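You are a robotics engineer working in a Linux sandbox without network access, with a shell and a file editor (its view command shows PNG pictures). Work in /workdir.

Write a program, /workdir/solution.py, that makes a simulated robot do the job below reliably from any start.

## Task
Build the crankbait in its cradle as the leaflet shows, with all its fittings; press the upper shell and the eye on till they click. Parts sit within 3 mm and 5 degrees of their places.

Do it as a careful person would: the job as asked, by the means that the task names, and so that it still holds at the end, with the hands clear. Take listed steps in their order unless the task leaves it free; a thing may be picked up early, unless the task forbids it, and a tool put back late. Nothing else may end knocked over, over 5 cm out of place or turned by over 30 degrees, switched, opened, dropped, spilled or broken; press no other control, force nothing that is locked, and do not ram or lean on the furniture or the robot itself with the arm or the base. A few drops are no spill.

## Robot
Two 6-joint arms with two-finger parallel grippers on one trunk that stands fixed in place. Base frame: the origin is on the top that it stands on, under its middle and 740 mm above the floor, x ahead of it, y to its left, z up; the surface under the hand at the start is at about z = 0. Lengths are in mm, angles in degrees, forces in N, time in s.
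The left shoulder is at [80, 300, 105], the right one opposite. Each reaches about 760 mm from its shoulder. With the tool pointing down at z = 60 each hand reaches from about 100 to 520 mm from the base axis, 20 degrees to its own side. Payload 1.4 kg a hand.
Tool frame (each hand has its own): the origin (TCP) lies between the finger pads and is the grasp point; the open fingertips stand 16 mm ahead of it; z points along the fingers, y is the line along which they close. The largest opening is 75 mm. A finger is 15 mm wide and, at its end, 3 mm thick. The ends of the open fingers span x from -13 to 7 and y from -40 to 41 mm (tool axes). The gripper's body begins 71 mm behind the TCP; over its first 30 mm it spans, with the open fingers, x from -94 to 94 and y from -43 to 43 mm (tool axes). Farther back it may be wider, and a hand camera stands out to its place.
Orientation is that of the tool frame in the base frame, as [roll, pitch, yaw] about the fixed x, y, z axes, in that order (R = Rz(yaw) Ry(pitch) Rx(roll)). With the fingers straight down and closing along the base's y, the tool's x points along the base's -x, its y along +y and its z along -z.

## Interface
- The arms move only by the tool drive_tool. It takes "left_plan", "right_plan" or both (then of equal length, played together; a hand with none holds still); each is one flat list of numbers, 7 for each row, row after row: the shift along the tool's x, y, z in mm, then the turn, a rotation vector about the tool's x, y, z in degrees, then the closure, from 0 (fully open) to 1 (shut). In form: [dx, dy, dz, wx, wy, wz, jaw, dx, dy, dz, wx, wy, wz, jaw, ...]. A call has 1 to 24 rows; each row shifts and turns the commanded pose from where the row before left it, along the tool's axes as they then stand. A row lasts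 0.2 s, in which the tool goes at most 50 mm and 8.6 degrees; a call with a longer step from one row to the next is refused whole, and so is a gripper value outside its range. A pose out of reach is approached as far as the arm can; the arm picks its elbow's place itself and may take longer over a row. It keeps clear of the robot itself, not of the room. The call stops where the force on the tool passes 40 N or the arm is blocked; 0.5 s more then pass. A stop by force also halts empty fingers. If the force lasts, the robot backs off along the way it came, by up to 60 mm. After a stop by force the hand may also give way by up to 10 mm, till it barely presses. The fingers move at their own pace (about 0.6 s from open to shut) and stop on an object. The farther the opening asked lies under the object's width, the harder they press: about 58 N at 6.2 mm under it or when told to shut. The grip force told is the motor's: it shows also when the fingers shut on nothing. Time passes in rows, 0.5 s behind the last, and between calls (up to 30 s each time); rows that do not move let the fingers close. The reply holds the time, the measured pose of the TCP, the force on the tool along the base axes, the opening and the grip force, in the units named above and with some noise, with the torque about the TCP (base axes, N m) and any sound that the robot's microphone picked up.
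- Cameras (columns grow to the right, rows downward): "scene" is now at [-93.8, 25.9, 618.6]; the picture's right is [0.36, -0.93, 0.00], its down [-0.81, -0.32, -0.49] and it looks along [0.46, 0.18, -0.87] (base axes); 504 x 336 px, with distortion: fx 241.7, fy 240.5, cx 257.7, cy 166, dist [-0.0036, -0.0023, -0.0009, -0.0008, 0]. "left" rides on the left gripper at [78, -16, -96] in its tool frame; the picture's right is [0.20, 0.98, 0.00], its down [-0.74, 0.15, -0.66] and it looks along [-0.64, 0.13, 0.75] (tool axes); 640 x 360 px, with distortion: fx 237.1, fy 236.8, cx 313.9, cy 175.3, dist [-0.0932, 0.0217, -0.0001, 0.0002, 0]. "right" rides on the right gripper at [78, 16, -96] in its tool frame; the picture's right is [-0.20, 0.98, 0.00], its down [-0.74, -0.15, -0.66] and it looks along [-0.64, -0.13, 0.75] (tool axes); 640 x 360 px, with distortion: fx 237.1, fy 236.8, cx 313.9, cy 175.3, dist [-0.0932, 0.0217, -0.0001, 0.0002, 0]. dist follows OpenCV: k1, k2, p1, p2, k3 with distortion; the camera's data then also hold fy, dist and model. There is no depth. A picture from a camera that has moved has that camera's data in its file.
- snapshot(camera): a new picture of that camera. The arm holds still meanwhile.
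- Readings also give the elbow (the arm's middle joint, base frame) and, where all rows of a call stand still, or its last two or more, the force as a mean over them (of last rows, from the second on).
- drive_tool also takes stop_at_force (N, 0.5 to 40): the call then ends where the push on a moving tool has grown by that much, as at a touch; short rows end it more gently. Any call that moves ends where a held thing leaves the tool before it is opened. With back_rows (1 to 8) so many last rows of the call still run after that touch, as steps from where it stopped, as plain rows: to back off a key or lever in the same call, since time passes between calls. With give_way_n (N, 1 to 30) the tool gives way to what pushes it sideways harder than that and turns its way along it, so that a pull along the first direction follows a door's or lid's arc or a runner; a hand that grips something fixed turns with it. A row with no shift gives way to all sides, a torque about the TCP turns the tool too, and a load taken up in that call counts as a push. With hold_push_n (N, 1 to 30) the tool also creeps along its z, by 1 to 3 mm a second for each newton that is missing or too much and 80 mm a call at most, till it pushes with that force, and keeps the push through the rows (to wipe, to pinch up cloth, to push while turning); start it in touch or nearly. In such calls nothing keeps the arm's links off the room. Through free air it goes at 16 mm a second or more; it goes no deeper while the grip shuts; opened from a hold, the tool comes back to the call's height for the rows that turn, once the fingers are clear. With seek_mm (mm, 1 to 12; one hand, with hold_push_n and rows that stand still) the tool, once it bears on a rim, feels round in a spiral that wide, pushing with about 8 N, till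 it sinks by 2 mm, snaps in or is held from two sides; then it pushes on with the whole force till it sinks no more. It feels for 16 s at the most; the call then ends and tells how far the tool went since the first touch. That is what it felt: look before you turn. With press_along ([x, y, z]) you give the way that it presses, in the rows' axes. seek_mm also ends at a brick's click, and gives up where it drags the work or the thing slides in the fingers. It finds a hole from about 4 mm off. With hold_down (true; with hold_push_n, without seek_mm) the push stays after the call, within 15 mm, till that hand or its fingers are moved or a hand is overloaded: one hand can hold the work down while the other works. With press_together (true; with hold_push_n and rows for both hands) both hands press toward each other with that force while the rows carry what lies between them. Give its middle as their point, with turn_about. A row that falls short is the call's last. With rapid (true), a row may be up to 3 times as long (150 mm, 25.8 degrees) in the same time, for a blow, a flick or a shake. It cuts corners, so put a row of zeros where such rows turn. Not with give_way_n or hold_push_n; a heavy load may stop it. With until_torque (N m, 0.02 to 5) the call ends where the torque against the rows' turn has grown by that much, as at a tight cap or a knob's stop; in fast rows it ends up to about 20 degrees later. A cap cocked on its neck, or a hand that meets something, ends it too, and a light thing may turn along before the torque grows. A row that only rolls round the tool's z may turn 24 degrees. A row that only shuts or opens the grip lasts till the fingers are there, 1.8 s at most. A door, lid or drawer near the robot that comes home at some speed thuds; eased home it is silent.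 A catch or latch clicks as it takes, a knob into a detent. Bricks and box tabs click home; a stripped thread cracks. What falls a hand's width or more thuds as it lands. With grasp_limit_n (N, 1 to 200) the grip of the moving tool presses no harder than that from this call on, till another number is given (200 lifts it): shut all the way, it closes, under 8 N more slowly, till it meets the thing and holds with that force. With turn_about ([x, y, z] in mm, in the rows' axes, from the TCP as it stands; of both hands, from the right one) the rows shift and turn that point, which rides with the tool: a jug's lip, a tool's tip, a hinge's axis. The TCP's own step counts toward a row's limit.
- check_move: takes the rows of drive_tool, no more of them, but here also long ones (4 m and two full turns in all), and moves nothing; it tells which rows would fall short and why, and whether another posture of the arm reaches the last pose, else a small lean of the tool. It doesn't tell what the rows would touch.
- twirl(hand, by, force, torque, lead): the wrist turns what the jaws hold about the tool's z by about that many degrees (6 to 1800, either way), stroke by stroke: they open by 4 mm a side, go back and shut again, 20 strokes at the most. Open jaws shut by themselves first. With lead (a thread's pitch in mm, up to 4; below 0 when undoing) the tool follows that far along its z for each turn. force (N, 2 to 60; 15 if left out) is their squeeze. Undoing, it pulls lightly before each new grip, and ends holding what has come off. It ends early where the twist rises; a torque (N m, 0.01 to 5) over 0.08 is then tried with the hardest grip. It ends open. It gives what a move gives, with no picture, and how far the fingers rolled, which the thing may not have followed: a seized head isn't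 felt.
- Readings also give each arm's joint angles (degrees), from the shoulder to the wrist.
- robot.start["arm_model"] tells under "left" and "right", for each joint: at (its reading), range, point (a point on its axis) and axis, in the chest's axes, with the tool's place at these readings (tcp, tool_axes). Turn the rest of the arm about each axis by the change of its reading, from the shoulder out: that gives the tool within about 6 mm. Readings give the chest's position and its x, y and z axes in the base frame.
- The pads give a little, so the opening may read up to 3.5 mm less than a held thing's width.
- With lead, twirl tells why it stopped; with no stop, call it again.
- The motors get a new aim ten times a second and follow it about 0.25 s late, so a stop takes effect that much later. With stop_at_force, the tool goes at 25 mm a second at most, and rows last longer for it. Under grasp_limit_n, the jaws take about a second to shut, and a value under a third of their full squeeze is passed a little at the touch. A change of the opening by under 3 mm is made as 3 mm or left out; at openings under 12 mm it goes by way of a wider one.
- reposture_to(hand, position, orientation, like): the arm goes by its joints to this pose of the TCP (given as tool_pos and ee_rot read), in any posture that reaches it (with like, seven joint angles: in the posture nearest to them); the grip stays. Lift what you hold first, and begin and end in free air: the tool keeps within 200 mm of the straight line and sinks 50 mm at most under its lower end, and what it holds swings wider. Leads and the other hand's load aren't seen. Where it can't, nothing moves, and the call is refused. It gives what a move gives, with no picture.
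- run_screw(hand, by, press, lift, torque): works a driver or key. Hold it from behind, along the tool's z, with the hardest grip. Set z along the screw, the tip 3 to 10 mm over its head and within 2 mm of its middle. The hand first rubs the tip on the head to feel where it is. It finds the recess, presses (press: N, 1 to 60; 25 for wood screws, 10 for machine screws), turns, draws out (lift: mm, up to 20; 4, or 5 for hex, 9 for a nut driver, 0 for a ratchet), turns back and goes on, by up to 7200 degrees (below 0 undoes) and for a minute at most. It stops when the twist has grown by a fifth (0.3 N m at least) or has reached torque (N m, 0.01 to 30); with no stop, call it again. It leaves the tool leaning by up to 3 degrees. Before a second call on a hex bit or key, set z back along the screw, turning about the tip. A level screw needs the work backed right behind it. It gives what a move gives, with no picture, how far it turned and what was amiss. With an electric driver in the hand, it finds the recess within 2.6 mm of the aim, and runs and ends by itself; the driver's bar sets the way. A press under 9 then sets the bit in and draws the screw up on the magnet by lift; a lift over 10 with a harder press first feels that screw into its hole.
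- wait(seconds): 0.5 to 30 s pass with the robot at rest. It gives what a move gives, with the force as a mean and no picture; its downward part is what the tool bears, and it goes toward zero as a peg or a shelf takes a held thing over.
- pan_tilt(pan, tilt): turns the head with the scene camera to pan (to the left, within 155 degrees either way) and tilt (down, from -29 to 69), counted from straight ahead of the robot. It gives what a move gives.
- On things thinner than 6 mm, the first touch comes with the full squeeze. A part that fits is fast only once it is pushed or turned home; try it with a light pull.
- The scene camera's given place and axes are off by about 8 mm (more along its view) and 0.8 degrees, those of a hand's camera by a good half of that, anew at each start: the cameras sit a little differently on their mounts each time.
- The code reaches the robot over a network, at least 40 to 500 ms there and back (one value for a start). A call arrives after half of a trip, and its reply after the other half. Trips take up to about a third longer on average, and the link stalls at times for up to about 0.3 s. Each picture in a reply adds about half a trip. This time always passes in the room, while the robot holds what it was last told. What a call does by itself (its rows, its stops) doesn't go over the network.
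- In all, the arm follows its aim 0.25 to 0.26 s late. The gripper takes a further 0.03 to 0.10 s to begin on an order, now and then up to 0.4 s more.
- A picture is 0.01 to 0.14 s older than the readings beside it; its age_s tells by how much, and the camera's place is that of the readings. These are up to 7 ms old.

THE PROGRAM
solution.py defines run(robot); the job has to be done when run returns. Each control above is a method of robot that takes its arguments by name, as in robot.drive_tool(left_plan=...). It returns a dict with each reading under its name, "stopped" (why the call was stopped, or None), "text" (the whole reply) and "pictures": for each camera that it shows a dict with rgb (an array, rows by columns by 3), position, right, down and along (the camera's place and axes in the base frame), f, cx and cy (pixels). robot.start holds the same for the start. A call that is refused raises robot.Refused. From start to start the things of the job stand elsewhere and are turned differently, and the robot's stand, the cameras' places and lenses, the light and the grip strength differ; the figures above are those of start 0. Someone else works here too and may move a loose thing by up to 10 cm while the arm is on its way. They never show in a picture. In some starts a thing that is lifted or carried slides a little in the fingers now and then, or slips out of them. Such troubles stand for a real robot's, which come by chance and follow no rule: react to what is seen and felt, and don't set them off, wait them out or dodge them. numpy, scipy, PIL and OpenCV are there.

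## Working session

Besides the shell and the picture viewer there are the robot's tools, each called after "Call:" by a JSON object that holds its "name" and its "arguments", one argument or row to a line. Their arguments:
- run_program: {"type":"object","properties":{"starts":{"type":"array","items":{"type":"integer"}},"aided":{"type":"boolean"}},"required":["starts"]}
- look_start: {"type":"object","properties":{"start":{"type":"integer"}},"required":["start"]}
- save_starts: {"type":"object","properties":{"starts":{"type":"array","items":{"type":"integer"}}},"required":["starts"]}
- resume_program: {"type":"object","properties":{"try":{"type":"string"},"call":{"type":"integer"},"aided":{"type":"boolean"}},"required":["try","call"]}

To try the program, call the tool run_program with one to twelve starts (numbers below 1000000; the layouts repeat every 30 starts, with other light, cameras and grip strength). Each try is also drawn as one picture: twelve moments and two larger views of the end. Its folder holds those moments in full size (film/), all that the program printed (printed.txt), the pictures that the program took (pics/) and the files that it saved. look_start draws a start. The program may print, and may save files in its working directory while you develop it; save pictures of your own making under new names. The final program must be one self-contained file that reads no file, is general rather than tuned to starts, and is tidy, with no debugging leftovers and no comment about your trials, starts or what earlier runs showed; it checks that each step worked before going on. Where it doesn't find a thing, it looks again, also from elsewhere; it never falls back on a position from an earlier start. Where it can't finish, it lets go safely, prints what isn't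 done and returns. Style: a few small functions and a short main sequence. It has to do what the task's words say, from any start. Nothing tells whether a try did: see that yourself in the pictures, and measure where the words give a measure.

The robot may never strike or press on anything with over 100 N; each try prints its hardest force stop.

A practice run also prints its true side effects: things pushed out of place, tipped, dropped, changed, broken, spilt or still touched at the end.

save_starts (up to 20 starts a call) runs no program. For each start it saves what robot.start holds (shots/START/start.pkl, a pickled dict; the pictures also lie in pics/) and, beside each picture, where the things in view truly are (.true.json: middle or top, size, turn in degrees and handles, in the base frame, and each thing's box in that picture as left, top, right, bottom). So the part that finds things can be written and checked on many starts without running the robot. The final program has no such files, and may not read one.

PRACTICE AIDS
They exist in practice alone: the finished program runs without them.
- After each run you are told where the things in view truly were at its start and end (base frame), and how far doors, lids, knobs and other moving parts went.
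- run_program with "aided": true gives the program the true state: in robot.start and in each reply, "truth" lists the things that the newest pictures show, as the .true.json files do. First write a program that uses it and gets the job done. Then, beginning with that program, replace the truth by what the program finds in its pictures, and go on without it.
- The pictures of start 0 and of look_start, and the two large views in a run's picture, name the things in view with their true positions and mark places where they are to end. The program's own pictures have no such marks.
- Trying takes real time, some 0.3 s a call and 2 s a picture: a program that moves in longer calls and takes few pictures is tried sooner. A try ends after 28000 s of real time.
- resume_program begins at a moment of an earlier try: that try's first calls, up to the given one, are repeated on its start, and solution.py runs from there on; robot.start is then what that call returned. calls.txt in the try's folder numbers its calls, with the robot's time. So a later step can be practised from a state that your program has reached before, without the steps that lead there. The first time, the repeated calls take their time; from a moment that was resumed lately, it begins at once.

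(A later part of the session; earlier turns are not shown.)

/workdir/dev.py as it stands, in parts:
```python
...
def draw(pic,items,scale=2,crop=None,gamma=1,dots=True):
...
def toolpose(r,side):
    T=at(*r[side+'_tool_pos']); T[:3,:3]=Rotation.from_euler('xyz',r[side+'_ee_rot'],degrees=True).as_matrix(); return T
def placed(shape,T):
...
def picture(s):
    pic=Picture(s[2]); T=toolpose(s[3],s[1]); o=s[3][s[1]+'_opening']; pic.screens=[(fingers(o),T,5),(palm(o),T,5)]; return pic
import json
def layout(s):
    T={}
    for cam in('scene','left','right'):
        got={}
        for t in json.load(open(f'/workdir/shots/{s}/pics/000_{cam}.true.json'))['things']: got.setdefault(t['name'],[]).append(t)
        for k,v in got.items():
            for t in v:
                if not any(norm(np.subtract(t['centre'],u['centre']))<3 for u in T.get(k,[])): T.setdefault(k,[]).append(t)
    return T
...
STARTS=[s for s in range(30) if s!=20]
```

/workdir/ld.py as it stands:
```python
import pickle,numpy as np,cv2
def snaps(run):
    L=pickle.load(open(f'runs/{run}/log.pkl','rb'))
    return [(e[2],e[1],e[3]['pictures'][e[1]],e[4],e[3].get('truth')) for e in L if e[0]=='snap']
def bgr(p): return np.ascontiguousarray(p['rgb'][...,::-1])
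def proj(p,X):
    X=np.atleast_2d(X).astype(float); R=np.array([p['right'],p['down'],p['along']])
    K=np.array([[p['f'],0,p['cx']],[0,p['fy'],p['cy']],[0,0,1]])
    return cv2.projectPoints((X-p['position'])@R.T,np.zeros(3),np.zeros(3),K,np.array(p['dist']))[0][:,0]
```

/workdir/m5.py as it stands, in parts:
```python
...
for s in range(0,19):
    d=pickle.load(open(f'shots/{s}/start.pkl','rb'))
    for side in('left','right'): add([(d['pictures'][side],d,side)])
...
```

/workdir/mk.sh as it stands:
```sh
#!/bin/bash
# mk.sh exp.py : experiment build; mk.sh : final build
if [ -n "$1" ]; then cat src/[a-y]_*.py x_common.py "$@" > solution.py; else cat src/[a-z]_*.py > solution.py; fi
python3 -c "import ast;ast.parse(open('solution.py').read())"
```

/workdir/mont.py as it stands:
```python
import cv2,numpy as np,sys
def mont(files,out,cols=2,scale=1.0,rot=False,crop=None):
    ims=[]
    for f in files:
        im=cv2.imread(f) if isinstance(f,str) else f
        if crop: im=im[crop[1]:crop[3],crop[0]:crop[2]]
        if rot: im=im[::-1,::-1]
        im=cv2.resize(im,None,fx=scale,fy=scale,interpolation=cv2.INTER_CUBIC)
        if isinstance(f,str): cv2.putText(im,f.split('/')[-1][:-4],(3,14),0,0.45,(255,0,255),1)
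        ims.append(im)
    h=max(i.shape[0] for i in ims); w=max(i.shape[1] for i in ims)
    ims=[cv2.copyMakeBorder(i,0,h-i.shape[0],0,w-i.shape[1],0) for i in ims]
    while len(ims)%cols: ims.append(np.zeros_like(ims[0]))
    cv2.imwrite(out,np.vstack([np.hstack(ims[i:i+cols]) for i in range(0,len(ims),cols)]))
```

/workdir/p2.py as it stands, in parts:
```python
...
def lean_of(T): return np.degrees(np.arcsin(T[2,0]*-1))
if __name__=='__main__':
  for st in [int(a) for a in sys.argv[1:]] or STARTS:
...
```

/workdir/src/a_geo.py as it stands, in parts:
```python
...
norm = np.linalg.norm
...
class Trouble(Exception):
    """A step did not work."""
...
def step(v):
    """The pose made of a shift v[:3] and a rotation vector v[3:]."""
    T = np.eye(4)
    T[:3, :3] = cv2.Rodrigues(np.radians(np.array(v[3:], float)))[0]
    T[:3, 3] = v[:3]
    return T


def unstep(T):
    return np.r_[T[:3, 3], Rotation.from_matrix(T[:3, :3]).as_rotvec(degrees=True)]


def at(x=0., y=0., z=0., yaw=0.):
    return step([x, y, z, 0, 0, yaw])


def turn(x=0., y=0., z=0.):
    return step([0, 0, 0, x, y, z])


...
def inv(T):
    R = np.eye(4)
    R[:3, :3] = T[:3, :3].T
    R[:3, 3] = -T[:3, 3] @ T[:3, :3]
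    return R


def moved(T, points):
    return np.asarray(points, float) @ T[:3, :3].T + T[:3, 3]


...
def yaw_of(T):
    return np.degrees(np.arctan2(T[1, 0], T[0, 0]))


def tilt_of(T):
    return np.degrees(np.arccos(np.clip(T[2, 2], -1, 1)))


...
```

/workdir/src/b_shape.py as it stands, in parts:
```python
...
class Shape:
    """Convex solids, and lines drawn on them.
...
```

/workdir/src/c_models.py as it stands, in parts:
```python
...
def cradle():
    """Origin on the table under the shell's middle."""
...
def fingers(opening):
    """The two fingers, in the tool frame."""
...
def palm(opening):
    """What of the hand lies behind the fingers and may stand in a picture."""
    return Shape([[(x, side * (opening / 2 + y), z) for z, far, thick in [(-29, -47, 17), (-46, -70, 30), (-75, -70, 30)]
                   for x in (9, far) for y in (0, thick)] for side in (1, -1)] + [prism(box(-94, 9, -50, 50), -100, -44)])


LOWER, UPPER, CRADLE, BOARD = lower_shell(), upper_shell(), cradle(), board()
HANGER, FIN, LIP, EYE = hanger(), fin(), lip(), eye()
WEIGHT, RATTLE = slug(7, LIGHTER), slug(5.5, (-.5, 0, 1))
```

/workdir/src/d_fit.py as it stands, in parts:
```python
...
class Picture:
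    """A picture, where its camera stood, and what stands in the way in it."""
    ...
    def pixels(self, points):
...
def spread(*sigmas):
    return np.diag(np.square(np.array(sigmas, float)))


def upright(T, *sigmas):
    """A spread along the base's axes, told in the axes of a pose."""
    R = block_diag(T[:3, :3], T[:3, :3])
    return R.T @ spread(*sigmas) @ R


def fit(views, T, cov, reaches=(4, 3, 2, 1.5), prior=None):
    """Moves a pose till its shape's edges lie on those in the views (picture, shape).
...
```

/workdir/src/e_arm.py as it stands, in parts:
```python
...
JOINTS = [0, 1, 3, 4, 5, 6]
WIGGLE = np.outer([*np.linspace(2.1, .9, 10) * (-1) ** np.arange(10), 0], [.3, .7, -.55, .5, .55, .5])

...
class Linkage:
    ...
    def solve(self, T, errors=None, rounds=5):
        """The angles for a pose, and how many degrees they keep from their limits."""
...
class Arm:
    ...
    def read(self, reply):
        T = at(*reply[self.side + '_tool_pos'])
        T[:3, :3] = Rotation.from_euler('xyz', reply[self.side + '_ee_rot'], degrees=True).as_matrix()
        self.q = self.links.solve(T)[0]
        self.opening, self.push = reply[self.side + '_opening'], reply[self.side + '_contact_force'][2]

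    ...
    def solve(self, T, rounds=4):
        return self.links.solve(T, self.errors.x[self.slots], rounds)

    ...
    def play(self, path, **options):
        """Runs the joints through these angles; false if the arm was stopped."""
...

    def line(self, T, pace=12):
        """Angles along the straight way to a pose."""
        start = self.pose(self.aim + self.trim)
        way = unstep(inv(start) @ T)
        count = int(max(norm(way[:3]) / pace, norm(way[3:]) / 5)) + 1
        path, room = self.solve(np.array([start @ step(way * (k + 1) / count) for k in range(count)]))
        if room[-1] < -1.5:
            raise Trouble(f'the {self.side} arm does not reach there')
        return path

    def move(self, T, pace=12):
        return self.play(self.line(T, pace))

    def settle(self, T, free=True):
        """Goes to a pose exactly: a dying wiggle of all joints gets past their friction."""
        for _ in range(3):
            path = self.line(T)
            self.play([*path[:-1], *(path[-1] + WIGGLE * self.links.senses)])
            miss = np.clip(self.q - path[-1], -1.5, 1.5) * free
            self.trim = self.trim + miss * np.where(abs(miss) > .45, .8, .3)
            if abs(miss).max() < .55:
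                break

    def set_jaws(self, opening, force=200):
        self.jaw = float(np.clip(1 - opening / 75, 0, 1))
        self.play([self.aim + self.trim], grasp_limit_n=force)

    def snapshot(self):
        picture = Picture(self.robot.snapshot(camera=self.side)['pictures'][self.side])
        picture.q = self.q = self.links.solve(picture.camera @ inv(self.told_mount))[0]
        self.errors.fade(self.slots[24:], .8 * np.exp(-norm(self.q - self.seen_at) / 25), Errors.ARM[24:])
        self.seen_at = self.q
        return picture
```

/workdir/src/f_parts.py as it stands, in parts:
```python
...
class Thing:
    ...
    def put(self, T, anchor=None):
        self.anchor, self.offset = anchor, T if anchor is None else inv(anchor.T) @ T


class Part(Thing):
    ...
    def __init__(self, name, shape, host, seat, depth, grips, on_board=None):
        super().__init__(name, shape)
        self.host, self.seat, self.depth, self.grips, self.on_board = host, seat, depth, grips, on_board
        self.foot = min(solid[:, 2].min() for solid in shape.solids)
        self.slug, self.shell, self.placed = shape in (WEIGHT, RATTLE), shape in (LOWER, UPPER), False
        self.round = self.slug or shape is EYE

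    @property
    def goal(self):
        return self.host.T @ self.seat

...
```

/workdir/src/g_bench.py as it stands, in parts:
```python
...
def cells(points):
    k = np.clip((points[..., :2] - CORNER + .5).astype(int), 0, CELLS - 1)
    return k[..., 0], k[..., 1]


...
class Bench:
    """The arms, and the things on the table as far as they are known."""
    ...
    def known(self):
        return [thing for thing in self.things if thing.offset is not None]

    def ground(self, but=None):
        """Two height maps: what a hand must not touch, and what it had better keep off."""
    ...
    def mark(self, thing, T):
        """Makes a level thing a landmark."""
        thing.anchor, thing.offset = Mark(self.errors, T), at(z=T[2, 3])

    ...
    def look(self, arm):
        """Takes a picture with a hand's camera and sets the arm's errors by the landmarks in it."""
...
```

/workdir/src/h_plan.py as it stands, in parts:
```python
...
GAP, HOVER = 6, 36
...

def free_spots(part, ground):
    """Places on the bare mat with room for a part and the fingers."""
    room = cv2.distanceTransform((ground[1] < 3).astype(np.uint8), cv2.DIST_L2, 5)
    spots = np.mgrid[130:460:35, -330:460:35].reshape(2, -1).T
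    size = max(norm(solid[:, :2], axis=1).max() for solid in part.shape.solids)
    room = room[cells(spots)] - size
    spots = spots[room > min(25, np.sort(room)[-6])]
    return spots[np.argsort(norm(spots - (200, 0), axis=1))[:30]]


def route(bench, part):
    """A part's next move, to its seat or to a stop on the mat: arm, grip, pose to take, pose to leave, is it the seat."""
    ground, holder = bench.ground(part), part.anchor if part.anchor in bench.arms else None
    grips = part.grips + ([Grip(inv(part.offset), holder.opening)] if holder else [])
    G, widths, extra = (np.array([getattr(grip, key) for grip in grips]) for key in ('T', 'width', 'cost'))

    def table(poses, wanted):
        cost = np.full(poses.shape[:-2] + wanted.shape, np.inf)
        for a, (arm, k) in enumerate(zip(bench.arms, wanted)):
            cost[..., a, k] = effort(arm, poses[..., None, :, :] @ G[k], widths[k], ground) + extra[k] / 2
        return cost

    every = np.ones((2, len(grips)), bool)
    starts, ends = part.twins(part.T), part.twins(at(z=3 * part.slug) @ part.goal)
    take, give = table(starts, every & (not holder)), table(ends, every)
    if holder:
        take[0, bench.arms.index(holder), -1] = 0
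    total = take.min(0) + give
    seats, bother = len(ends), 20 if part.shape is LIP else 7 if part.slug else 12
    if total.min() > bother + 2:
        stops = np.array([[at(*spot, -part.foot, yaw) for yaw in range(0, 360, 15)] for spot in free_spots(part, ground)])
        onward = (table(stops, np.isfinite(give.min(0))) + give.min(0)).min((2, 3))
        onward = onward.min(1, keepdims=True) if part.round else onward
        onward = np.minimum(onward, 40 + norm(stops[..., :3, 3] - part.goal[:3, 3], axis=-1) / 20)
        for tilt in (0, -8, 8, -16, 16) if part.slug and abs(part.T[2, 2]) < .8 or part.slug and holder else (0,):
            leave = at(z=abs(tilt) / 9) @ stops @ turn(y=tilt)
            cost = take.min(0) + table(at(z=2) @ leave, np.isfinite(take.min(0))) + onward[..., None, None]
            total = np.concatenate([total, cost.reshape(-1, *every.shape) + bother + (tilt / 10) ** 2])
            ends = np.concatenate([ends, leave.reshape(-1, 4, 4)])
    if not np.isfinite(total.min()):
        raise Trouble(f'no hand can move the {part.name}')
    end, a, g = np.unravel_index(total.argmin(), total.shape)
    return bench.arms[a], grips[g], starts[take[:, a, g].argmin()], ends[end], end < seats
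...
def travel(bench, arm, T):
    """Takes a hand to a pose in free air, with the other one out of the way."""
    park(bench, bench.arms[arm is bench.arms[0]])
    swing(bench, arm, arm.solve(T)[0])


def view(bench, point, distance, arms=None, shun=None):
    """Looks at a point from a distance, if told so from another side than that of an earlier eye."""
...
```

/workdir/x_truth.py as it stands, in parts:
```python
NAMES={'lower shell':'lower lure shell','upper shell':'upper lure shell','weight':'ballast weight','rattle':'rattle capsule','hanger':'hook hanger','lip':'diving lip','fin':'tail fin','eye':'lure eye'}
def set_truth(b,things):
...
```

```bash
cd /workdir && python3 - <<'E'
s=open('src/e_arm.py').read()
a=s.index('    def line(self, T, pace=12):'); b=s.index('    def set_jaws(')
s=s[:a]+'''    def line(self, T, pace=12):
        """Angles along the straight way to a pose."""
        start = self.T
        way = unstep(inv(start) @ T)
        count = int(max(norm(way[:3]) / pace, norm(way[3:]) / 5)) + 1
        path, room = self.solve(np.array([start @ step(way * (k + 1) / count) for k in range(count)]))
        if room[-1] < -1.5:
            raise Trouble(f'the {self.side} arm does not reach there')
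        return path

    def lead(self, path):
        """A path with each joint led by as much as its friction holds it back."""
        return path + SLACK * np.clip((path - np.vstack([self.q, path[:-1]])) * len(path) / .1, -1, 1)

    def move(self, T, pace=12):
        path = self.line(T, pace)
        return self.play([*self.lead(path), self.lead(path)[-1], path[-1]])

    def settle(self, T, free=True):
        """Goes to a pose exactly: a dying wiggle of all joints gets past their friction."""
        for _ in range(3):
            path = self.line(T)
            self.play([*self.lead(path), *(path[-1] + WIGGLE * self.links.senses)])
            miss = np.clip(self.q - path[-1], -1.5, 1.5) * free
            self.trim = self.trim + miss * np.where(abs(miss) > .45, .8, .3)
            if abs(miss).max() < .55:
                break

'''+s[b:]
s=s.replace("WIGGLE = ","SLACK = np.array([.25, .7, .6, .5, .5, .5])\nWIGGLE = ")
open('src/e_arm.py','w').write(s)
s=open('src/f_parts.py').read()
s=s.replace('''        self.round = self.slug or shape is EYE
''','''        self.round, self.rise = self.slug or shape is EYE, 3 if self.slug else 2 if shape is EYE else 0
''')
open('src/f_parts.py','w').write(s)
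s=open('src/h_plan.py').read()
s=s.replace("at(z=3 * part.slug)","at(z=part.rise)")
a=s.index('def free_spots('); b=s.index('def route(')
s=s[:a]+'''def free_stops(part, ground):
    """Poses for a part on the bare mat (spot, yaw), and how tight a place each is."""
    room = cv2.distanceTransform((ground[1] < 3).astype(np.uint8), cv2.DIST_L2, 5)
    spots = np.mgrid[130:460:30, -330:460:30].reshape(2, -1).T
    spots = spots[np.argsort(norm(spots - (200, 0), axis=1))]
    stops = np.array([at(*spot, -part.foot) for spot in spots])[:, None] @ [turn(z=yaw) for yaw in range(0, 360, 15)]
    corners = np.vstack(part.shape.solids)
    body = np.vstack([corners, (corners + corners.mean(0)) / 2])
    room = room[cells(body @ stops[..., :3, :3].swapaxes(-1, -2) + stops[..., None, :3, 3])].min(-1)
    good = np.nonzero(room.max(1) > 12)[0][:36]
    return stops[good], np.where(room > 8, np.maximum(30 - room, 0) / 4, np.inf)[good]


'''+s[b:]
s=s.replace('''        stops = np.array([[at(*spot, -part.foot, yaw) for yaw in range(0, 360, 15)] for spot in free_spots(part, ground)])
''','''        stops, tight = free_stops(part, ground)
''').replace("axis=-1) / 20)\n","axis=-1) / 20) + tight\n")
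open('src/h_plan.py','w').write(s)
E
cat > src/j_skills.py <<'E'


# ---------------------------------------------------------------- handling the parts

def refit(picture, part, sigmas, reach=10):
    """Fits a part anew in a picture; false if it is not about where it was thought to be."""
    found = locate(picture, part.shape, [part.T], upright(part.T, *sigmas), reach)
    part.score = found.score
    if found.score > .45:
        part.put(found.T, part.anchor)
    return found.score > .45


def resting(part):
    return (10, 10, 10, 8, 8, 8) if part.shell else (6, 6, .5, .7, .7, 8)


def pick(bench, part):
    arm, grip, pose, _, _ = route(bench, part)
    part.put(pose, part.anchor)
    arm.set_jaws(grip.width + 2 * GAP)
    travel(bench, arm, at(z=HOVER) @ part.T @ grip.T)
    if not refit(bench.look(arm), part, resting(part), 24):
        raise Trouble(f'the {part.name} is not where it was')
    arm.settle(at(z=18) @ part.T @ grip.T)
    refit(bench.look(arm), part, resting(part))
    arm.move(part.T @ grip.T, 5)
    arm.set_jaws(0, 30)
    picture = bench.look(arm)
    off = unstep(inv(arm.T) @ part.T @ grip.T) * [1, 0, 1, 0, 1, 0]
    part.put(arm.T @ step(off) @ inv(grip.T), arm)
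    arm.load = part
    refit(picture, part, (2, 2, .5, 3, 3, 3), 6)
    arm.move(at(z=HOVER) @ arm.T, 8)


def track(bench, arm):
    if not refit(bench.look(arm), arm.load, (.7, .7, 1, 4, 4, 4), 10):
        raise Trouble(f'the {arm.load.name} is not in the hand')


def place(bench, part):
    arm, _, _, end, seat = route(bench, part)
    host = part.host if seat else bench.cradle
    aim = inv(host.T) @ at(z=-part.rise * seat) @ end
    depth = part.depth if seat else 3

    def over(z):
        return at(z=z) @ host.T @ aim @ inv(part.offset)

    travel(bench, arm, over(HOVER))
    track(bench, arm)
    for _ in range(2):
        arm.settle(over(depth + 4))
        track(bench, arm)
        if norm((over(0) - arm.T)[:2, 3]) < .7:
            break
    arm.move(over(depth - 1), 2)
    track(bench, arm)
    arm.settle(over(part.rise * seat - 2), False)
    track(bench, arm)
    arm.set_jaws(arm.opening + 2 * GAP)
    part.put(host.T @ aim, host)
    arm.load = None
    arm.move(at(z=HOVER) @ arm.T, 8)
    refit(bench.look(arm), part, (3, 3, 1, 2, 2, 4))
    part.placed = seat
    if seat and part.shell:
        part.host.anchor, part.host.offset = None, part.host.T
        bench.mark(part, part.T @ at(z=part.goal[2, 3] - part.T[2, 3]))


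def calibrate(bench, arm):
    """Finds where a camera truly sits on its hand, from how the fingers show."""
    views, T = [], inv(arm.mount)
    for opening in (75, 50, 25):
        arm.set_jaws(opening)
        picture = arm.snapshot()
        picture.camera = at()
        views.append((picture, fingers(arm.opening)))
    cov = spread(4, 4, 4, .4, .4, .4)
    start = max((locate(*view, [T], cov, 14) for view in views), key=lambda f: f.score)
    found = fit(views, start.T, cov, prior=T)
    print('fingers', arm.side, round(found.score, 2), unstep(inv(T) @ found.T))
    arm.mount = inv(found.T)
E
sed -i 's/        part.host.anchor, part.host.offset = None, part.host.T\n//' src/j_skills.py
python3 - <<'E'
s=open('/workdir/src/j_skills.py').read()
s=s.replace("        part.host.anchor, part.host.offset = None, part.host.T\n","")
open('/workdir/src/j_skills.py','w').write(s)
E
cat > x_common.py <<'E'


import pickle, time, traceback
np.set_printoptions(precision=2,suppress=True,linewidth=200)
LOG=[]; TAG=['']
class Spy:
    """counts calls, keeps texts and truth"""
    def __init__(s,robot,n=0): s.robot,s.start,s.n,s.truth,s.Refused=robot,robot.start,n,[],robot.Refused
    def __getattr__(s,name):
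        if name.startswith('__'): raise AttributeError(name)
        def call(**kw):
            r=getattr(s.robot,name)(**kw); s.n+=1
            if name=='snapshot': s.truth=r.get('truth') or []
            else: s.last=r
            LOG.append(dict(kind=name,n=s.n,tag=TAG[0],kw=kw,r={k:v for k,v in r.items() if k not in('pictures','truth')}))
            if r.get('stopped') or 'click' in r['text'] or 'thud' in r['text']: print('  #%d'%s.n,TAG[0],r.get('stopped'),[l for l in r['text'].split('\n') if 'click' in l or 'thud' in l])
            return r
        return call
_look=Bench.look
def _logged(bench,arm):
    p=_look(bench,arm); import sys
    e=dict(kind='look',n=bench.robot.n,tag=TAG[0],where=sys._getframe(1).f_code.co_name+str(sys._getframe(1).f_lineno)+'<'+sys._getframe(2).f_code.co_name,side=arm.side,rgb=p.rgb.astype(np.uint8),cal=(p.focal,p.centre,p.lens),camera=p.camera,tool=arm.T,q=arm.q,aim=arm.aim+arm.trim,opening=arm.opening,push=arm.push,
        T={t.name:t.T for t in bench.known()},seen=[t.name for t in bench.things if t.seen and isinstance(t.anchor,Mark)],truth=bench.robot.truth,fits=[])
    LOG.append(e); p.entry=e; return p
Bench.look=_logged
_locate=locate
def locate(picture,shape,guesses,cov,*a,**k):
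    f=_locate(picture,shape,guesses,cov,*a,**k)
    if hasattr(picture,'entry'): picture.entry['fits'].append(([k for k,v in globals().items() if v is shape][:1],f.T,f.score,f.count,guesses[0]))
    return f
def dump(): pickle.dump(LOG,open('log.pkl','wb'))
def checkpoint(bench,name):
    spy=bench.robot; bench.robot=None
    for a in bench.arms: a.robot=None
    shapes={id(v):k for k,v in globals().items() if isinstance(v,Shape)}
    class P(pickle.Pickler):
        def persistent_id(s,o):
            if isinstance(o,Shape): return shapes.get(id(o))
            if isinstance(o,type) and globals().get(o.__name__) is o and o.__module__==Shape.__module__: return o.__name__
    with open(f'ck_{spy.n}.pkl','wb') as f: P(f).dump(bench)
    bench.robot=spy
    for a in bench.arms: a.robot=spy
    print('checkpoint',spy.n,name,'t=%.0f'%spy.last['clock'])
def restore(robot,data,n):
    import io,zlib,base64
    class U(pickle.Unpickler):
        def persistent_load(s,k): return globals()[k]
    bench=U(io.BytesIO(zlib.decompress(base64.b64decode(data)))).load(); bench.robot=Spy(robot,n); bench.robot.last=robot.start
    for a in bench.arms: a.robot=bench.robot
    return bench
E
cat > x4.py <<'E'
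def run(robot):
  try:
    robot=Spy(robot); b=Bench(robot); set_truth(b,robot.start['truth'])
    for arm in b.arms: calibrate(b,arm)
    for arm in b.arms:
        c=b.cradle.T[:3,3]; view(b,c,300,[arm]); print(arm.side,[(t.name,t.seen) for t in b.things[:2]]); p=view(b,c,200,[arm],arm.T[:3,3]); print([(t.name,t.seen) for t in b.things[:2]])
    for p in b.parts:
        TAG[0]=p.name; checkpoint(b,p.name)
        if p.shell:
            pic=view(b,p.T[:3,3],220); f=locate(pic,p.shape,[p.T@turn(x,0,0) for x in(-15,0,15)],spread(10,10,10,10,10,10),30); print(f.score); p.put(f.T)
        for k in range(2):
            if not p.placed: pick(b,p); place(b,p)
        print(p.name,unstep(inv(p.goal)@p.T))
  except Exception: traceback.print_exc()
  finally: dump()
E
./mk.sh x_truth.py x4.py
```

```text
(no output)
```

Call:
{"name": "run_program", "arguments": {
  "starts": [9],
  "aided": true
}}

```text
start 9: the program ran to its end; ended at 137 s after 71 calls; force stops 0; side effects: none; picture: runs/012_start9/film.png
truly, at the start (base frame, mm): lure cradle middle [290.0, 66.0, 11.0], turned -57.0 degrees; lower lure shell middle [236.0, 297.0, 10.0], turned 113.0 degrees; ballast weight middle [475.0, -212.0, 10.0], turned -122.0 degrees; rattle capsule middle [398.0, -287.0, 10.0], turned 119.0 degrees; hook hanger middle [228.0, -161.0, 23.0], turned -73.0 degrees; ballast weight middle [470.0, -274.0, 10.0], turned -154.0 degrees; rattle capsule middle [336.0, -194.0, 22.0], turned 28.0 degrees; hook hanger middle [243.0, -208.0, 23.0], turned -73.0 degrees; diving lip middle [298.0, -155.0, 26.0], turned -73.0 degrees; tail fin middle [264.0, -272.0, 23.0], turned -73.0 degrees; upper lure shell middle [427.0, 348.0, 25.0], turned -88.0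 degrees; lure eye middle [330.0, -246.0, 22.0], turned -73.0 degrees; lure shell board middle [377.0, 345.0, 9.0], turned -87.0 degrees; lure fittings board middle [307.0, -206.0, 11.0], turned -73.0 degrees; blue t-shirt middle [354.0, 587.0, 30.0], its own corners (two of the hem, then the upper outer ends) [[388.0, 700.0, 3.0], [296.0, 592.0, 2.0], [311.0, 578.0, 14.0], [429.0, 626.0, 1.0]], the middle of its top edge [325.0, 524.0, 5.0], 19% lying open; leaflet middle [606.0, 44.0, 133.0], turned -90.0 degrees
truly, at the end (base frame, mm): lure cradle middle [290.0, 66.0, 11.0], turned -57.0 degrees; lower lure shell middle [283.0, 76.0, 20.0], turned -57.0 degrees; ballast weight middle [480.0, -210.0, 10.0], turned -107.0 degrees; rattle capsule middle [398.0, -287.0, 10.0], turned 119.0 degrees; hook hanger middle [228.0, -161.0, 23.0], turned -73.0 degrees; ballast weight middle [470.0, -274.0, 10.0], turned -154.0 degrees; rattle capsule middle [336.0, -194.0, 22.0], turned 28.0 degrees; hook hanger middle [243.0, -208.0, 23.0], turned -73.0 degrees; diving lip middle [298.0, -155.0, 26.0], turned -73.0 degrees; tail fin middle [264.0, -272.0, 23.0], turned -73.0 degrees; upper lure shell middle [427.0, 348.0, 25.0], turned -88.0 degrees; lure eye middle [330.0, -246.0, 22.0], turned -73.0 degrees; lure fittings board middle [307.0, -206.0, 11.0], turned -73.0 degrees; leaflet middle [606.0, 44.0, 133.0], turned -90.0 degrees; lure shell board middle [377.0, 345.0, 9.0], turned -87.0 degrees; blue t-shirt middle [354.0, 587.0, 30.0], its own corners (two of the hem, then the upper outer ends) [[388.0, 700.0, 3.0], [296.0, 592.0, 2.0], [311.0, 578.0, 14.0], [429.0, 626.0, 1.0]], the middle of its top edge [325.0, 524.0, 5.0], 19% lying open
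fingers left 0.62 [-5.33  3.97  6.63  0.14  0.41  0.17]
fingers right 0.69 [ 1.7  -0.42  6.17  0.28  0.14  0.2 ]
left [('cradle', np.True_), ('board', False)]
[('cradle', np.True_), ('board', False)]
right [('cradle', np.True_), ('board', False)]
[('cradle', np.True_), ('board', np.True_)]
checkpoint 22 lower shell t=32
0.9951306085212738
lower shell [0.04 0.14 0.   0.   0.   0.5 ]
checkpoint 45 weight 1 t=80
weight 1 [-0.45 -1.34  0.55 -1.26  0.3  -0.05]
checkpoint 68 weight 2 t=129
Traceback (most recent call last):
  File "solution.py", line 1149, in run
    if not p.placed: pick(b,p); place(b,p)
                     ~~~~^^^^^
  File "solution.py", line 1003, in pick
    raise Trouble(f'the {part.name} is not where it was')
<run_path>.Trouble: the weight 2 is not where it was
```

```bash
cd /workdir && cat > lv.py <<'E'
"""lv.py run [first_call last_call] : list looks; with v: montage of crops about the fingertips; f: full frames"""
from dev import *
SH={'cradle':CRADLE,'board':BOARD,'lower':LOWER,'upper':UPPER,'weight':WEIGHT,'rattle':RATTLE,'hanger':HANGER,'lip':LIP,'fin':FIN,'eye':EYE}
exec(open('x_truth.py').read())
def load(run): return pickle.load(open(glob.glob(f'runs/{run}*/log.pkl')[0],'rb'))
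def pic_of(e):
    p=Picture(dict(rgb=e['rgb'],f=e['cal'][0][0],fy=e['cal'][0][1],cx=e['cal'][1][0],cy=e['cal'][1][1],dist=e['cal'][2],right=[1,0,0],down=[0,1,0],along=[0,0,1],position=[0,0,0]),e['camera'])
    p.screens=[(fingers(e['opening']),e['tool'],1),(palm(e['opening']),e['tool'],3)]+[(SH[k.split()[0]],T,-1 if 'shell' in k else .5) for k,T in e['T'].items()]
    return p
def truth_of(e,name,near):
    n=NAMES.get(name) or NAMES.get(name[:-2]); L=[t for t in e['truth'] if t['name']==n]
    return min(L,key=lambda t:norm(t['centre']-near)) if L else None
if __name__=='__main__':
    L=load(sys.argv[1]); a,b=int(sys.argv[2]),int(sys.argv[3]); mode=sys.argv[4] if len(sys.argv)>4 else ''; ims=[]
    for e in L:
        if not a<=e['n']<=b: continue
        if e['kind']!='look':
            if 'c' in mode and e['kind']!='snapshot':
                r=e['r']; side='left' if 'left_plan' in e['kw'] else 'right'; print('     #%d'%e['n'],e['kind'],side,len(e['kw'].get(side+'_plan',[]))//7,'t',r['clock'],r[side+'_tool_pos'],'F',r[side+'_contact_force'],'open',r[side+'_opening'],r[side+'_grasp_force'],r['stopped'] or '')
            continue
        fits=[f for f in e['fits'] if f[0] and f[0][0].lower()==e['tag'].split(' ')[0]]; txt=''
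        if fits:
            f=fits[-1]; t=truth_of(e,e['tag'],f[1][:3,3]); txt='fit %s y%.1f t%.1f s%.2f n%d'%(f[1][:3,3].round(1),yaw_of(f[1]),tilt_of(f[1]),f[2],f[3])
            if t: txt+=' true %s y%d t%d'%([int(x) for x in t['centre']],t['yaw'],t['tilt'])
        if 'q' not in mode: print('#%d'%e['n'],e['tag'],e['where'],e['side'][0],'tip',moved(e['tool'],[1,0,16]).round(1),'o%.1f F%.1f'%(e['opening'],e['push']),''.join(s[0] for s in e['seen']),txt)
        if 'v' in mode or 'f' in mode:
            p=pic_of(e); last={}
            for f in e['fits']:
                if f[0] and f[2]>.2: last[f[0][0]]=f[1]
            items=[(globals()[k],T) for k,T in last.items()] if 'n' not in mode else []
            if 'f' in mode: im=draw(p,items,1)
            else:
                c=p.pixels(fits[-1][1][:3,3]) if fits and 'p' in mode else p.pixels(moved(e['tool'],[0,0,22])); im=draw(p,items,1 if 'w' in mode else 2,(c,*((400,280) if 'w' in mode else (200,140))),.8)
            cv2.putText(im,'%d %s'%(e['n'],e['where'].split('<')[0]),(3,14),0,.5,(0,255,255),1); ims.append(im)
    if ims:
        if os.path.exists('v/a.png'): os.remove('v/a.png')
        mont(ims,'v/a.png',2 if 'f' in mode else 4 if len(ims)>6 else 3)
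E
python3 lv.py 012 22 71 c; python3 lv.py 012 46 71 vq
```

```text
#22  view979<run r tip [289.2  62.   71.9] o25.0 F0.0 cb 
     #23 drive_tool right 14 t 36.8 [118.5, -297.2, 222.6] F [0.1, 2.9, 1.9] open 25.0 0.1 
     #24 drive_tool left 7 t 39.1 [231.1, 300.4, 121.4] F [-1.5, -0.6, 0.5] open 25.0 0.1 
#25 lower shell view979<run l tip [236.7 297.1 105.1] o25.0 F0.5 c fit [241.  295.3  13.7] y113.7 t0.3 s1.00 n482 true [236, 297, 10] y113 t0
     #26 drive_tool left 1 t 42.2 [230.7, 301.4, 120.7] F [0.4, -0.3, 0.9] open 65.9 0.0 
     #27 drive_tool left 16 t 46.3 [238.5, 281.1, 55.6] F [1.5, 0.0, 0.6] open 65.9 0.1 
#28 lower shell pick1002<run l tip [246.1 279.4  43.1] o65.9 F0.6  fit [241.5 296.8  13.4] y113.8 t0.3 s0.99 n407 true [236, 297, 10] y113 t0
     #29 drive_tool left 13 t 50.4 [240.1, 281.9, 36.5] F [0.7, -0.2, -0.2] open 65.9 0.0 
#30 lower shell pick1005<run l tip [247.9 280.1  24.2] o65.9 F-0.2  fit [241.5 296.4  13.5] y113.6 t0.5 s0.99 n373 true [236, 297, 10] y113 t0
     #31 drive_tool left 6 t 53.0 [238.1, 281.3, 16.8] F [-1.7, -1.2, -0.7] open 65.9 0.0 
     #32 drive_tool left 1 t 55.0 [238.5, 281.0, 16.8] F [-0.5, -1.1, 0.0] open 53.4 27.2 
#33 lower shell pick1008<run l tip [246.2 279.3   4.4] o53.4 F0.0  fit [239.5 295.7  13.3] y112.6 t0.5 s0.97 n280 true [234, 296, 10] y112 t0
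     #34 drive_tool left 7 t 57.8 [237.6, 280.6, 52.3] F [0.3, 0.1, -0.5] open 53.4 27.1 
     #35 drive_tool left 23 t 63.5 [280.4, 91.7, 67.8] F [-2.0, 2.4, -1.6] open 53.4 27.4 
#36 lower shell track1017<place l tip [283.1  89.9  49.1] o53.4 F-1.6 cb fit [293.   75.3  58.2] y-55.8 t0.7 s0.85 n280 true [286, 75, 54] y-56 t1
     #37 drive_tool left 13 t 68.1 [279.9, 93.1, 43.7] F [0.5, 0.4, -0.9] open 53.1 27.5 
#38 lower shell track1017<place l tip [282.   91.3  24.7] o53.1 F-0.9 cb fit [291.5  76.3  33.5] y-57.4 t0.3 s0.85 n276 true [284, 76, 29] y-58 t0
     #39 drive_tool left 4 t 70.9 [279.6, 92.2, 41.6] F [0.4, -0.5, 0.5] open 53.1 27.1 
#40 lower shell track1017<place l tip [281.8  90.3  22.8] o53.1 F0.5 cb fit [291.4  75.4  31.7] y-57.1 t0.1 s0.85 n276 true [284, 75, 27] y-57 t0
     #41 drive_tool left 12 t 75.2 [279.5, 92.5, 36.7] F [-0.7, 0.2, 1.9] open 53.1 26.8 
#42 lower shell track1017<place l tip [281.5  90.5  18.2] o53.1 F1.9 cb fit [291.   75.8  28. ] y-57.0 t2.7 s0.87 n276 true [284, 75, 23] y-57 t3
     #43 drive_tool left 1 t 77.4 [280.4, 91.5, 36.2] F [0.1, -0.4, 0.3] open 65.3 0.1 
     #44 drive_tool left 7 t 79.6 [280.0, 91.1, 70.7] F [2.6, -2.2, 0.5] open 65.3 0.0 
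#45 lower shell place1045<run l tip [282.5  89.4  52.2] o65.3 F0.5 cb fit [291.3  76.7  24.4] y-56.6 t0.5 s0.92 n407 true [284, 76, 20] y-57 t0
     #46 drive_tool right 1 t 82.2 [117.8, -298.5, 220.9] F [0.3, 0.5, 0.1] open 25.0 0.1 
     #47 drive_tool left 12 t 85.6 [118.3, 298.7, 224.1] F [-0.1, -1.2, 1.9] open 65.3 0.1 
     #48 drive_tool right 15 t 89.5 [461.7, -216.9, 64.1] F [-4.8, -0.6, -1.0] open 25.0 0.0 
#49 weight 1 pick1002<run r tip [ 467.4 -213.    53.6] o25.0 F-1.0 b fit [ 486.2 -223.8    0. ] y-94.0 t0.2 s0.47 n53 true [475, -212, 10] y-122 t0
     #50 drive_tool right 14 t 93.9 [478.8, -226.9, 38.3] F [-0.4, 0.2, 0.0] open 25.0 0.0 
#51 weight 1 pick1005<run r tip [ 483.8 -222.5   27.6] o25.0 F0.0 b fit [ 484.8 -225.     0. ] y-93.9 t0.2 s0.18 n92 true [475, -212, 10] y-122 t0
     #52 drive_tool right 6 t 96.8 [480.3, -226.9, 23.8] F [-0.6, 0.5, 0.7] open 25.0 0.1 
     #53 drive_tool right 1 t 98.6 [480.7, -227.0, 23.4] F [-1.4, 0.1, -0.4] open 0.0 31.2 
#54 weight 1 pick1008<run r tip [ 485.5 -222.9   12.6] o0.0 F-0.4 b fit [ 488.  -225.2   -0. ] y-94.2 t4.5 s0.56 n44 true [480, -210, 10] y-107 t0
     #55 drive_tool right 7 t 101.6 [480.9, -226.9, 57.2] F [2.5, -0.6, -0.1] open 0.0 30.9 
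     #56 drive_tool right 12 t 105.2 [276.9, 94.6, 76.6] F [-3.1, -3.6, -1.8] open 0.0 30.9 
#57 weight 1 track1017<place r tip [275.4 102.1  65.6] o0.0 F-1.8 cl fit [274.4 108.8  53.3] y-54.8 t12.5 s0.54 n63 true [480, -210, 10] y-107 t0
     #58 drive_tool right 14 t 110.0 [279.5, 84.9, 45.7] F [1.5, 1.1, 0.2] open 0.0 30.6 
#59 weight 1 track1017<place r tip [275.9  93.4  35.7] o0.0 F0.2 c fit [274.2 102.4  23.8] y-56.5 t10.3 s0.92 n42 true [480, -210, 10] y-107 t0
     #60 drive_tool right 14 t 115.5 [274.9, 83.4, 46.6] F [-0.6, -0.8, 0.7] open 0.0 31.2 
#61 weight 1 track1017<place r tip [273.7  92.5  37.5] o0.0 F0.7 c fit [273.9 102.4  24.7] y-56.8 t1.1 s0.95 n43 true [480, -210, 10] y-107 t0
     #62 drive_tool right 4 t 118.9 [274.3, 82.0, 42.6] F [1.4, 1.8, -1.2] open 0.0 31.3 
#63 weight 1 track1017<place r tip [273.3  90.9  33.9] o0.0 F-1.2 c fit [274.1 101.1  20.8] y-56.4 t3.4 s0.95 n57 true [480, -210, 10] y-107 t0
     #64 drive_tool right 12 t 123.9 [274.9, 82.3, 36.4] F [-2.2, -1.9, 0.0] open 0.0 31.0 
#65 weight 1 track1017<place r tip [272.2  92.8  29. ] o0.0 F0.0 c fit [274.6 103.3  17.3] y-57.5 t4.7 s0.97 n64 true [480, -210, 10] y-107 t0
     #66 drive_tool right 1 t 126.8 [276.5, 84.0, 37.5] F [-0.1, -0.7, -0.1] open 12.2 0.1 
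     #67 drive_tool right 7 t 129.0 [277.5, 85.1, 73.7] F [0.2, -0.5, -0.5] open 12.2 0.1 
#68 weight 1 place1045<run r tip [275.3  95.5  65.8] o12.2 F-0.5 c fit [273.7 101.6  14.6] y-56.7 t1.3 s1.00 n52 true [480, -210, 10] y-107 t0
     #69 drive_tool right 1 t 132.6 [277.5, 85.2, 73.8] F [-0.7, -0.6, 0.2] open 25.9 0.1 
     #70 drive_tool right 13 t 136.1 [465.6, -274.6, 65.4] F [-3.6, 1.6, -1.8] open 25.9 0.0 
#71 weight 2 pick1002<run r tip [ 471.4 -271.    55.1] o25.9 F-1.8 b fit [ 481.1 -287.     0. ] y-109.0 t0.1 s0.26 n78 true [470, -274, 10] y-154 t0
```

View /workdir/v/a.png

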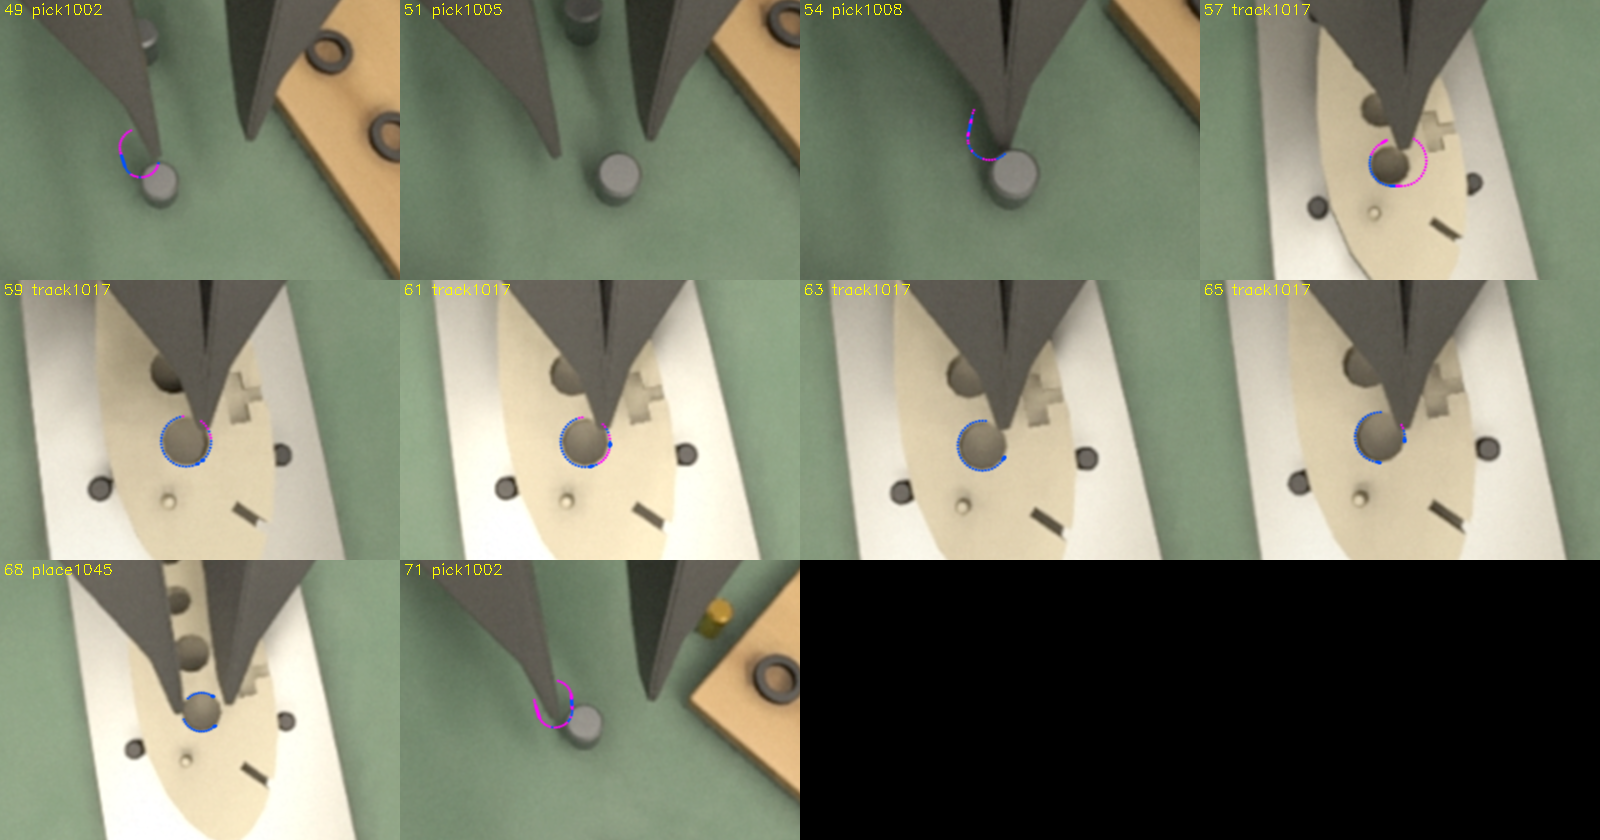

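```bash
cd /workdir && rm -f v/a.png && cat > c1.py <<'E'
from dev import *
ims=[];rows={}
for s in STARTS:
    d=pickle.load(open(f'shots/{s}/start.pkl','rb'))
    for cam in('left','right'):
        p=Picture(d['pictures'][cam])
        for t in json.load(open(f'shots/{s}/pics/000_{cam}.true.json'))['things']:
            if t['name'] in('ballast weight','rattle capsule') and norm(t['centre']-p.eye)<300:
                b=[v for k,v in t.items() if 'box' in k][0]; c=((b[0]+b[2])/2,(b[1]+b[3])/2)
                im=cv2.getRectSubPix(p.rgb.astype(np.uint8),(40,40),c)[::-1,::-1,::-1]; im=cv2.resize(im,None,fx=4,fy=4,interpolation=cv2.INTER_CUBIC)
                cv2.putText(im,'%d %s'%(s,t['name'][0]),(2,12),0,.4,(0,255,255),1); ims.append(im)
from lv import *
for e in load('012'):
    if e['kind']=='look' and e['n'] in(51,54):
        p=pic_of(e); c=p.pixels(moved(e['tool'],[0,0,22]))+(-8,-18); ims.append(cv2.resize(cv2.getRectSubPix(e['rgb'],(40,40),tuple(c))[::-1,::-1,::-1],None,fx=4,fy=4,interpolation=cv2.INTER_CUBIC))
print(len(ims)); mont(ims[-40:],'v/a.png',8)
E
python3 c1.py
```

```text
Traceback (most recent call last):
  File "/workdir/c1.py", line 9, in <module>
    b=[v for k,v in t.items() if 'box' in k][0]; c=((b[0]+b[2])/2,(b[1]+b[3])/2)
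      ~~~~~~~~~~~~~~~~~~~~~~~~~~~~~~~~~~~~~~^^^
IndexError: list index out of range
```

View /workdir/v/a.png

```text
The path /workdir/v/a.png does not exist. Please provide a valid path.
```

```bash
cd /workdir && python3 -c "
import json;print(json.load(open('shots/9/pics/000_right.true.json'))['things'][0])"; sed -i "s/b=\[v for k,v in t.items() if 'box' in k\]\[0\]/b=list(t.values())[-1]/" c1.py; python3 c1.py
```

```text
{'name': 'lure cradle', 'centre': [290.0, 66.0, 11.0], 'size': [250.0, 100.0, 21.0], 'yaw': -57.0, 'tilt': 0, 'foot_top_z': [0.0, 21.0], 'box': [611, -15, 654, 26]}Traceback (most recent call last):
  File "/workdir/c1.py", line 9, in <module>
    b=list(t.values())[-1]; c=((b[0]+b[2])/2,(b[1]+b[3])/2)
                                     ~^^^
IndexError: list index out of range
```

View /workdir/v/a.png

```text
The path /workdir/v/a.png does not exist. Please provide a valid path.
```

```bash
cd /workdir && python3 - <<'E'
s=open('c1.py').read()
s=s.replace("b=list(t.values())[-1]; c=((b[0]+b[2])/2,(b[1]+b[3])/2)","b=t.get('box') or [0,0,0,0]; c=((b[0]+b[2])/2,(b[1]+b[3])/2)\n                if not(10<c[0]<630 and 10<c[1]<350): continue")
open('c1.py','w').write(s)
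E
python3 c1.py
```

```text
43
```

View /workdir/v/a.png

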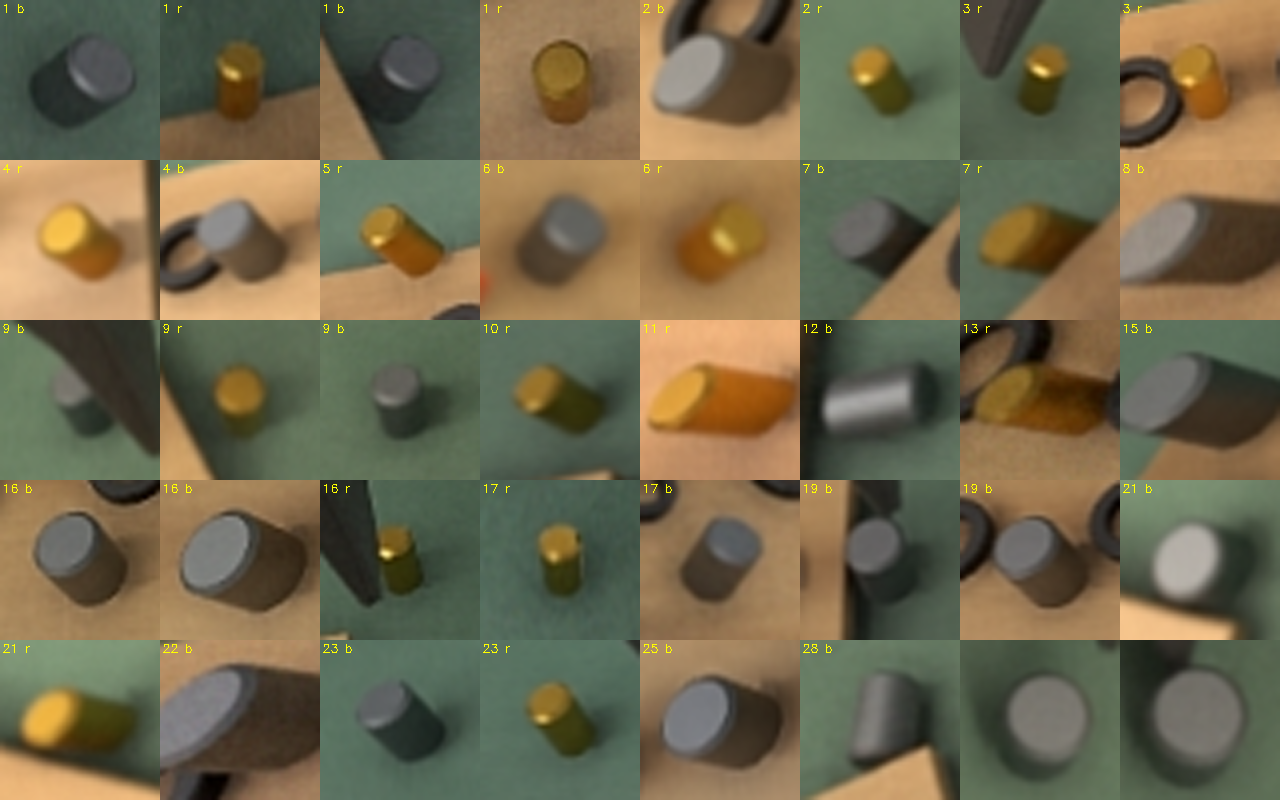

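```bash
cd /workdir && rm -f v/a.png && cat > c2.py <<'E'
from dev import *
def hue(rgb):
    l=np.log(cv2.GaussianBlur(rgb,(0,0),.7)+8); h=l[...,[0,2]]-l[...,1:2]
    green=(h[...,0]<-.1)&(abs(h[...,1]+.15)<.25)&(rgb[...,1]>40)
    return h-np.median(h[green],0),np.median(h[green],0),green.mean()
H={};M=[]
for s in STARTS:
    d=pickle.load(open(f'shots/{s}/start.pkl','rb'))
    for cam in('left','right','scene'):
        p=Picture(d['pictures'][cam]); h,m,g=hue(p.rgb); M.append([*m,g])
        for t in json.load(open(f'shots/{s}/pics/000_{cam}.true.json'))['things']:
            b=t.get('box')
            if not b or (cam=='scene' and t['name'] not in('lure cradle','hook hanger','diving lip')): continue
            x=h[max(b[1],0):max(b[3],0),max(b[0],0):max(b[2],0)].reshape(-1,2)
            if len(x)>30: H.setdefault(t['name'],[]).append(np.histogram2d(x[:,1],x[:,0],(150,125),[(-2.2,.8),(-.7,1.8)])[0]/len(x))
print(np.percentile(M,[0,10,50,90,100],axis=0))
ims=[]
for k,v in H.items():
    a=np.mean(v,0); im=cv2.applyColorMap(np.clip(np.log10(a+1e-6)*75+375,0,255).astype(np.uint8),cv2.COLORMAP_INFERNO); im=cv2.resize(im,None,fx=2.5,fy=2.5,interpolation=cv2.INTER_NEAREST)
    for u in(-.5,0,.5,1,1.5): x=int((u+.7)*125); im[:,x]//=2; im[:,x]+=60
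    for u in(-2,-1.5,-1,-.5,0,.5): x=int((u+2.2)*125); im[x]//=2; im[x]+=60
    cv2.putText(im,k+' %d'%len(v),(2,14),0,.5,(255,255,255),1); ims.append(im)
mont(ims,'v/a.png',5)
E
python3 c2.py
```

```text
[[-0.29 -0.26  0.13]
 [-0.21 -0.23  0.28]
 [-0.18 -0.18  0.35]
 [-0.14 -0.14  0.41]
 [-0.11 -0.11  0.43]]
```

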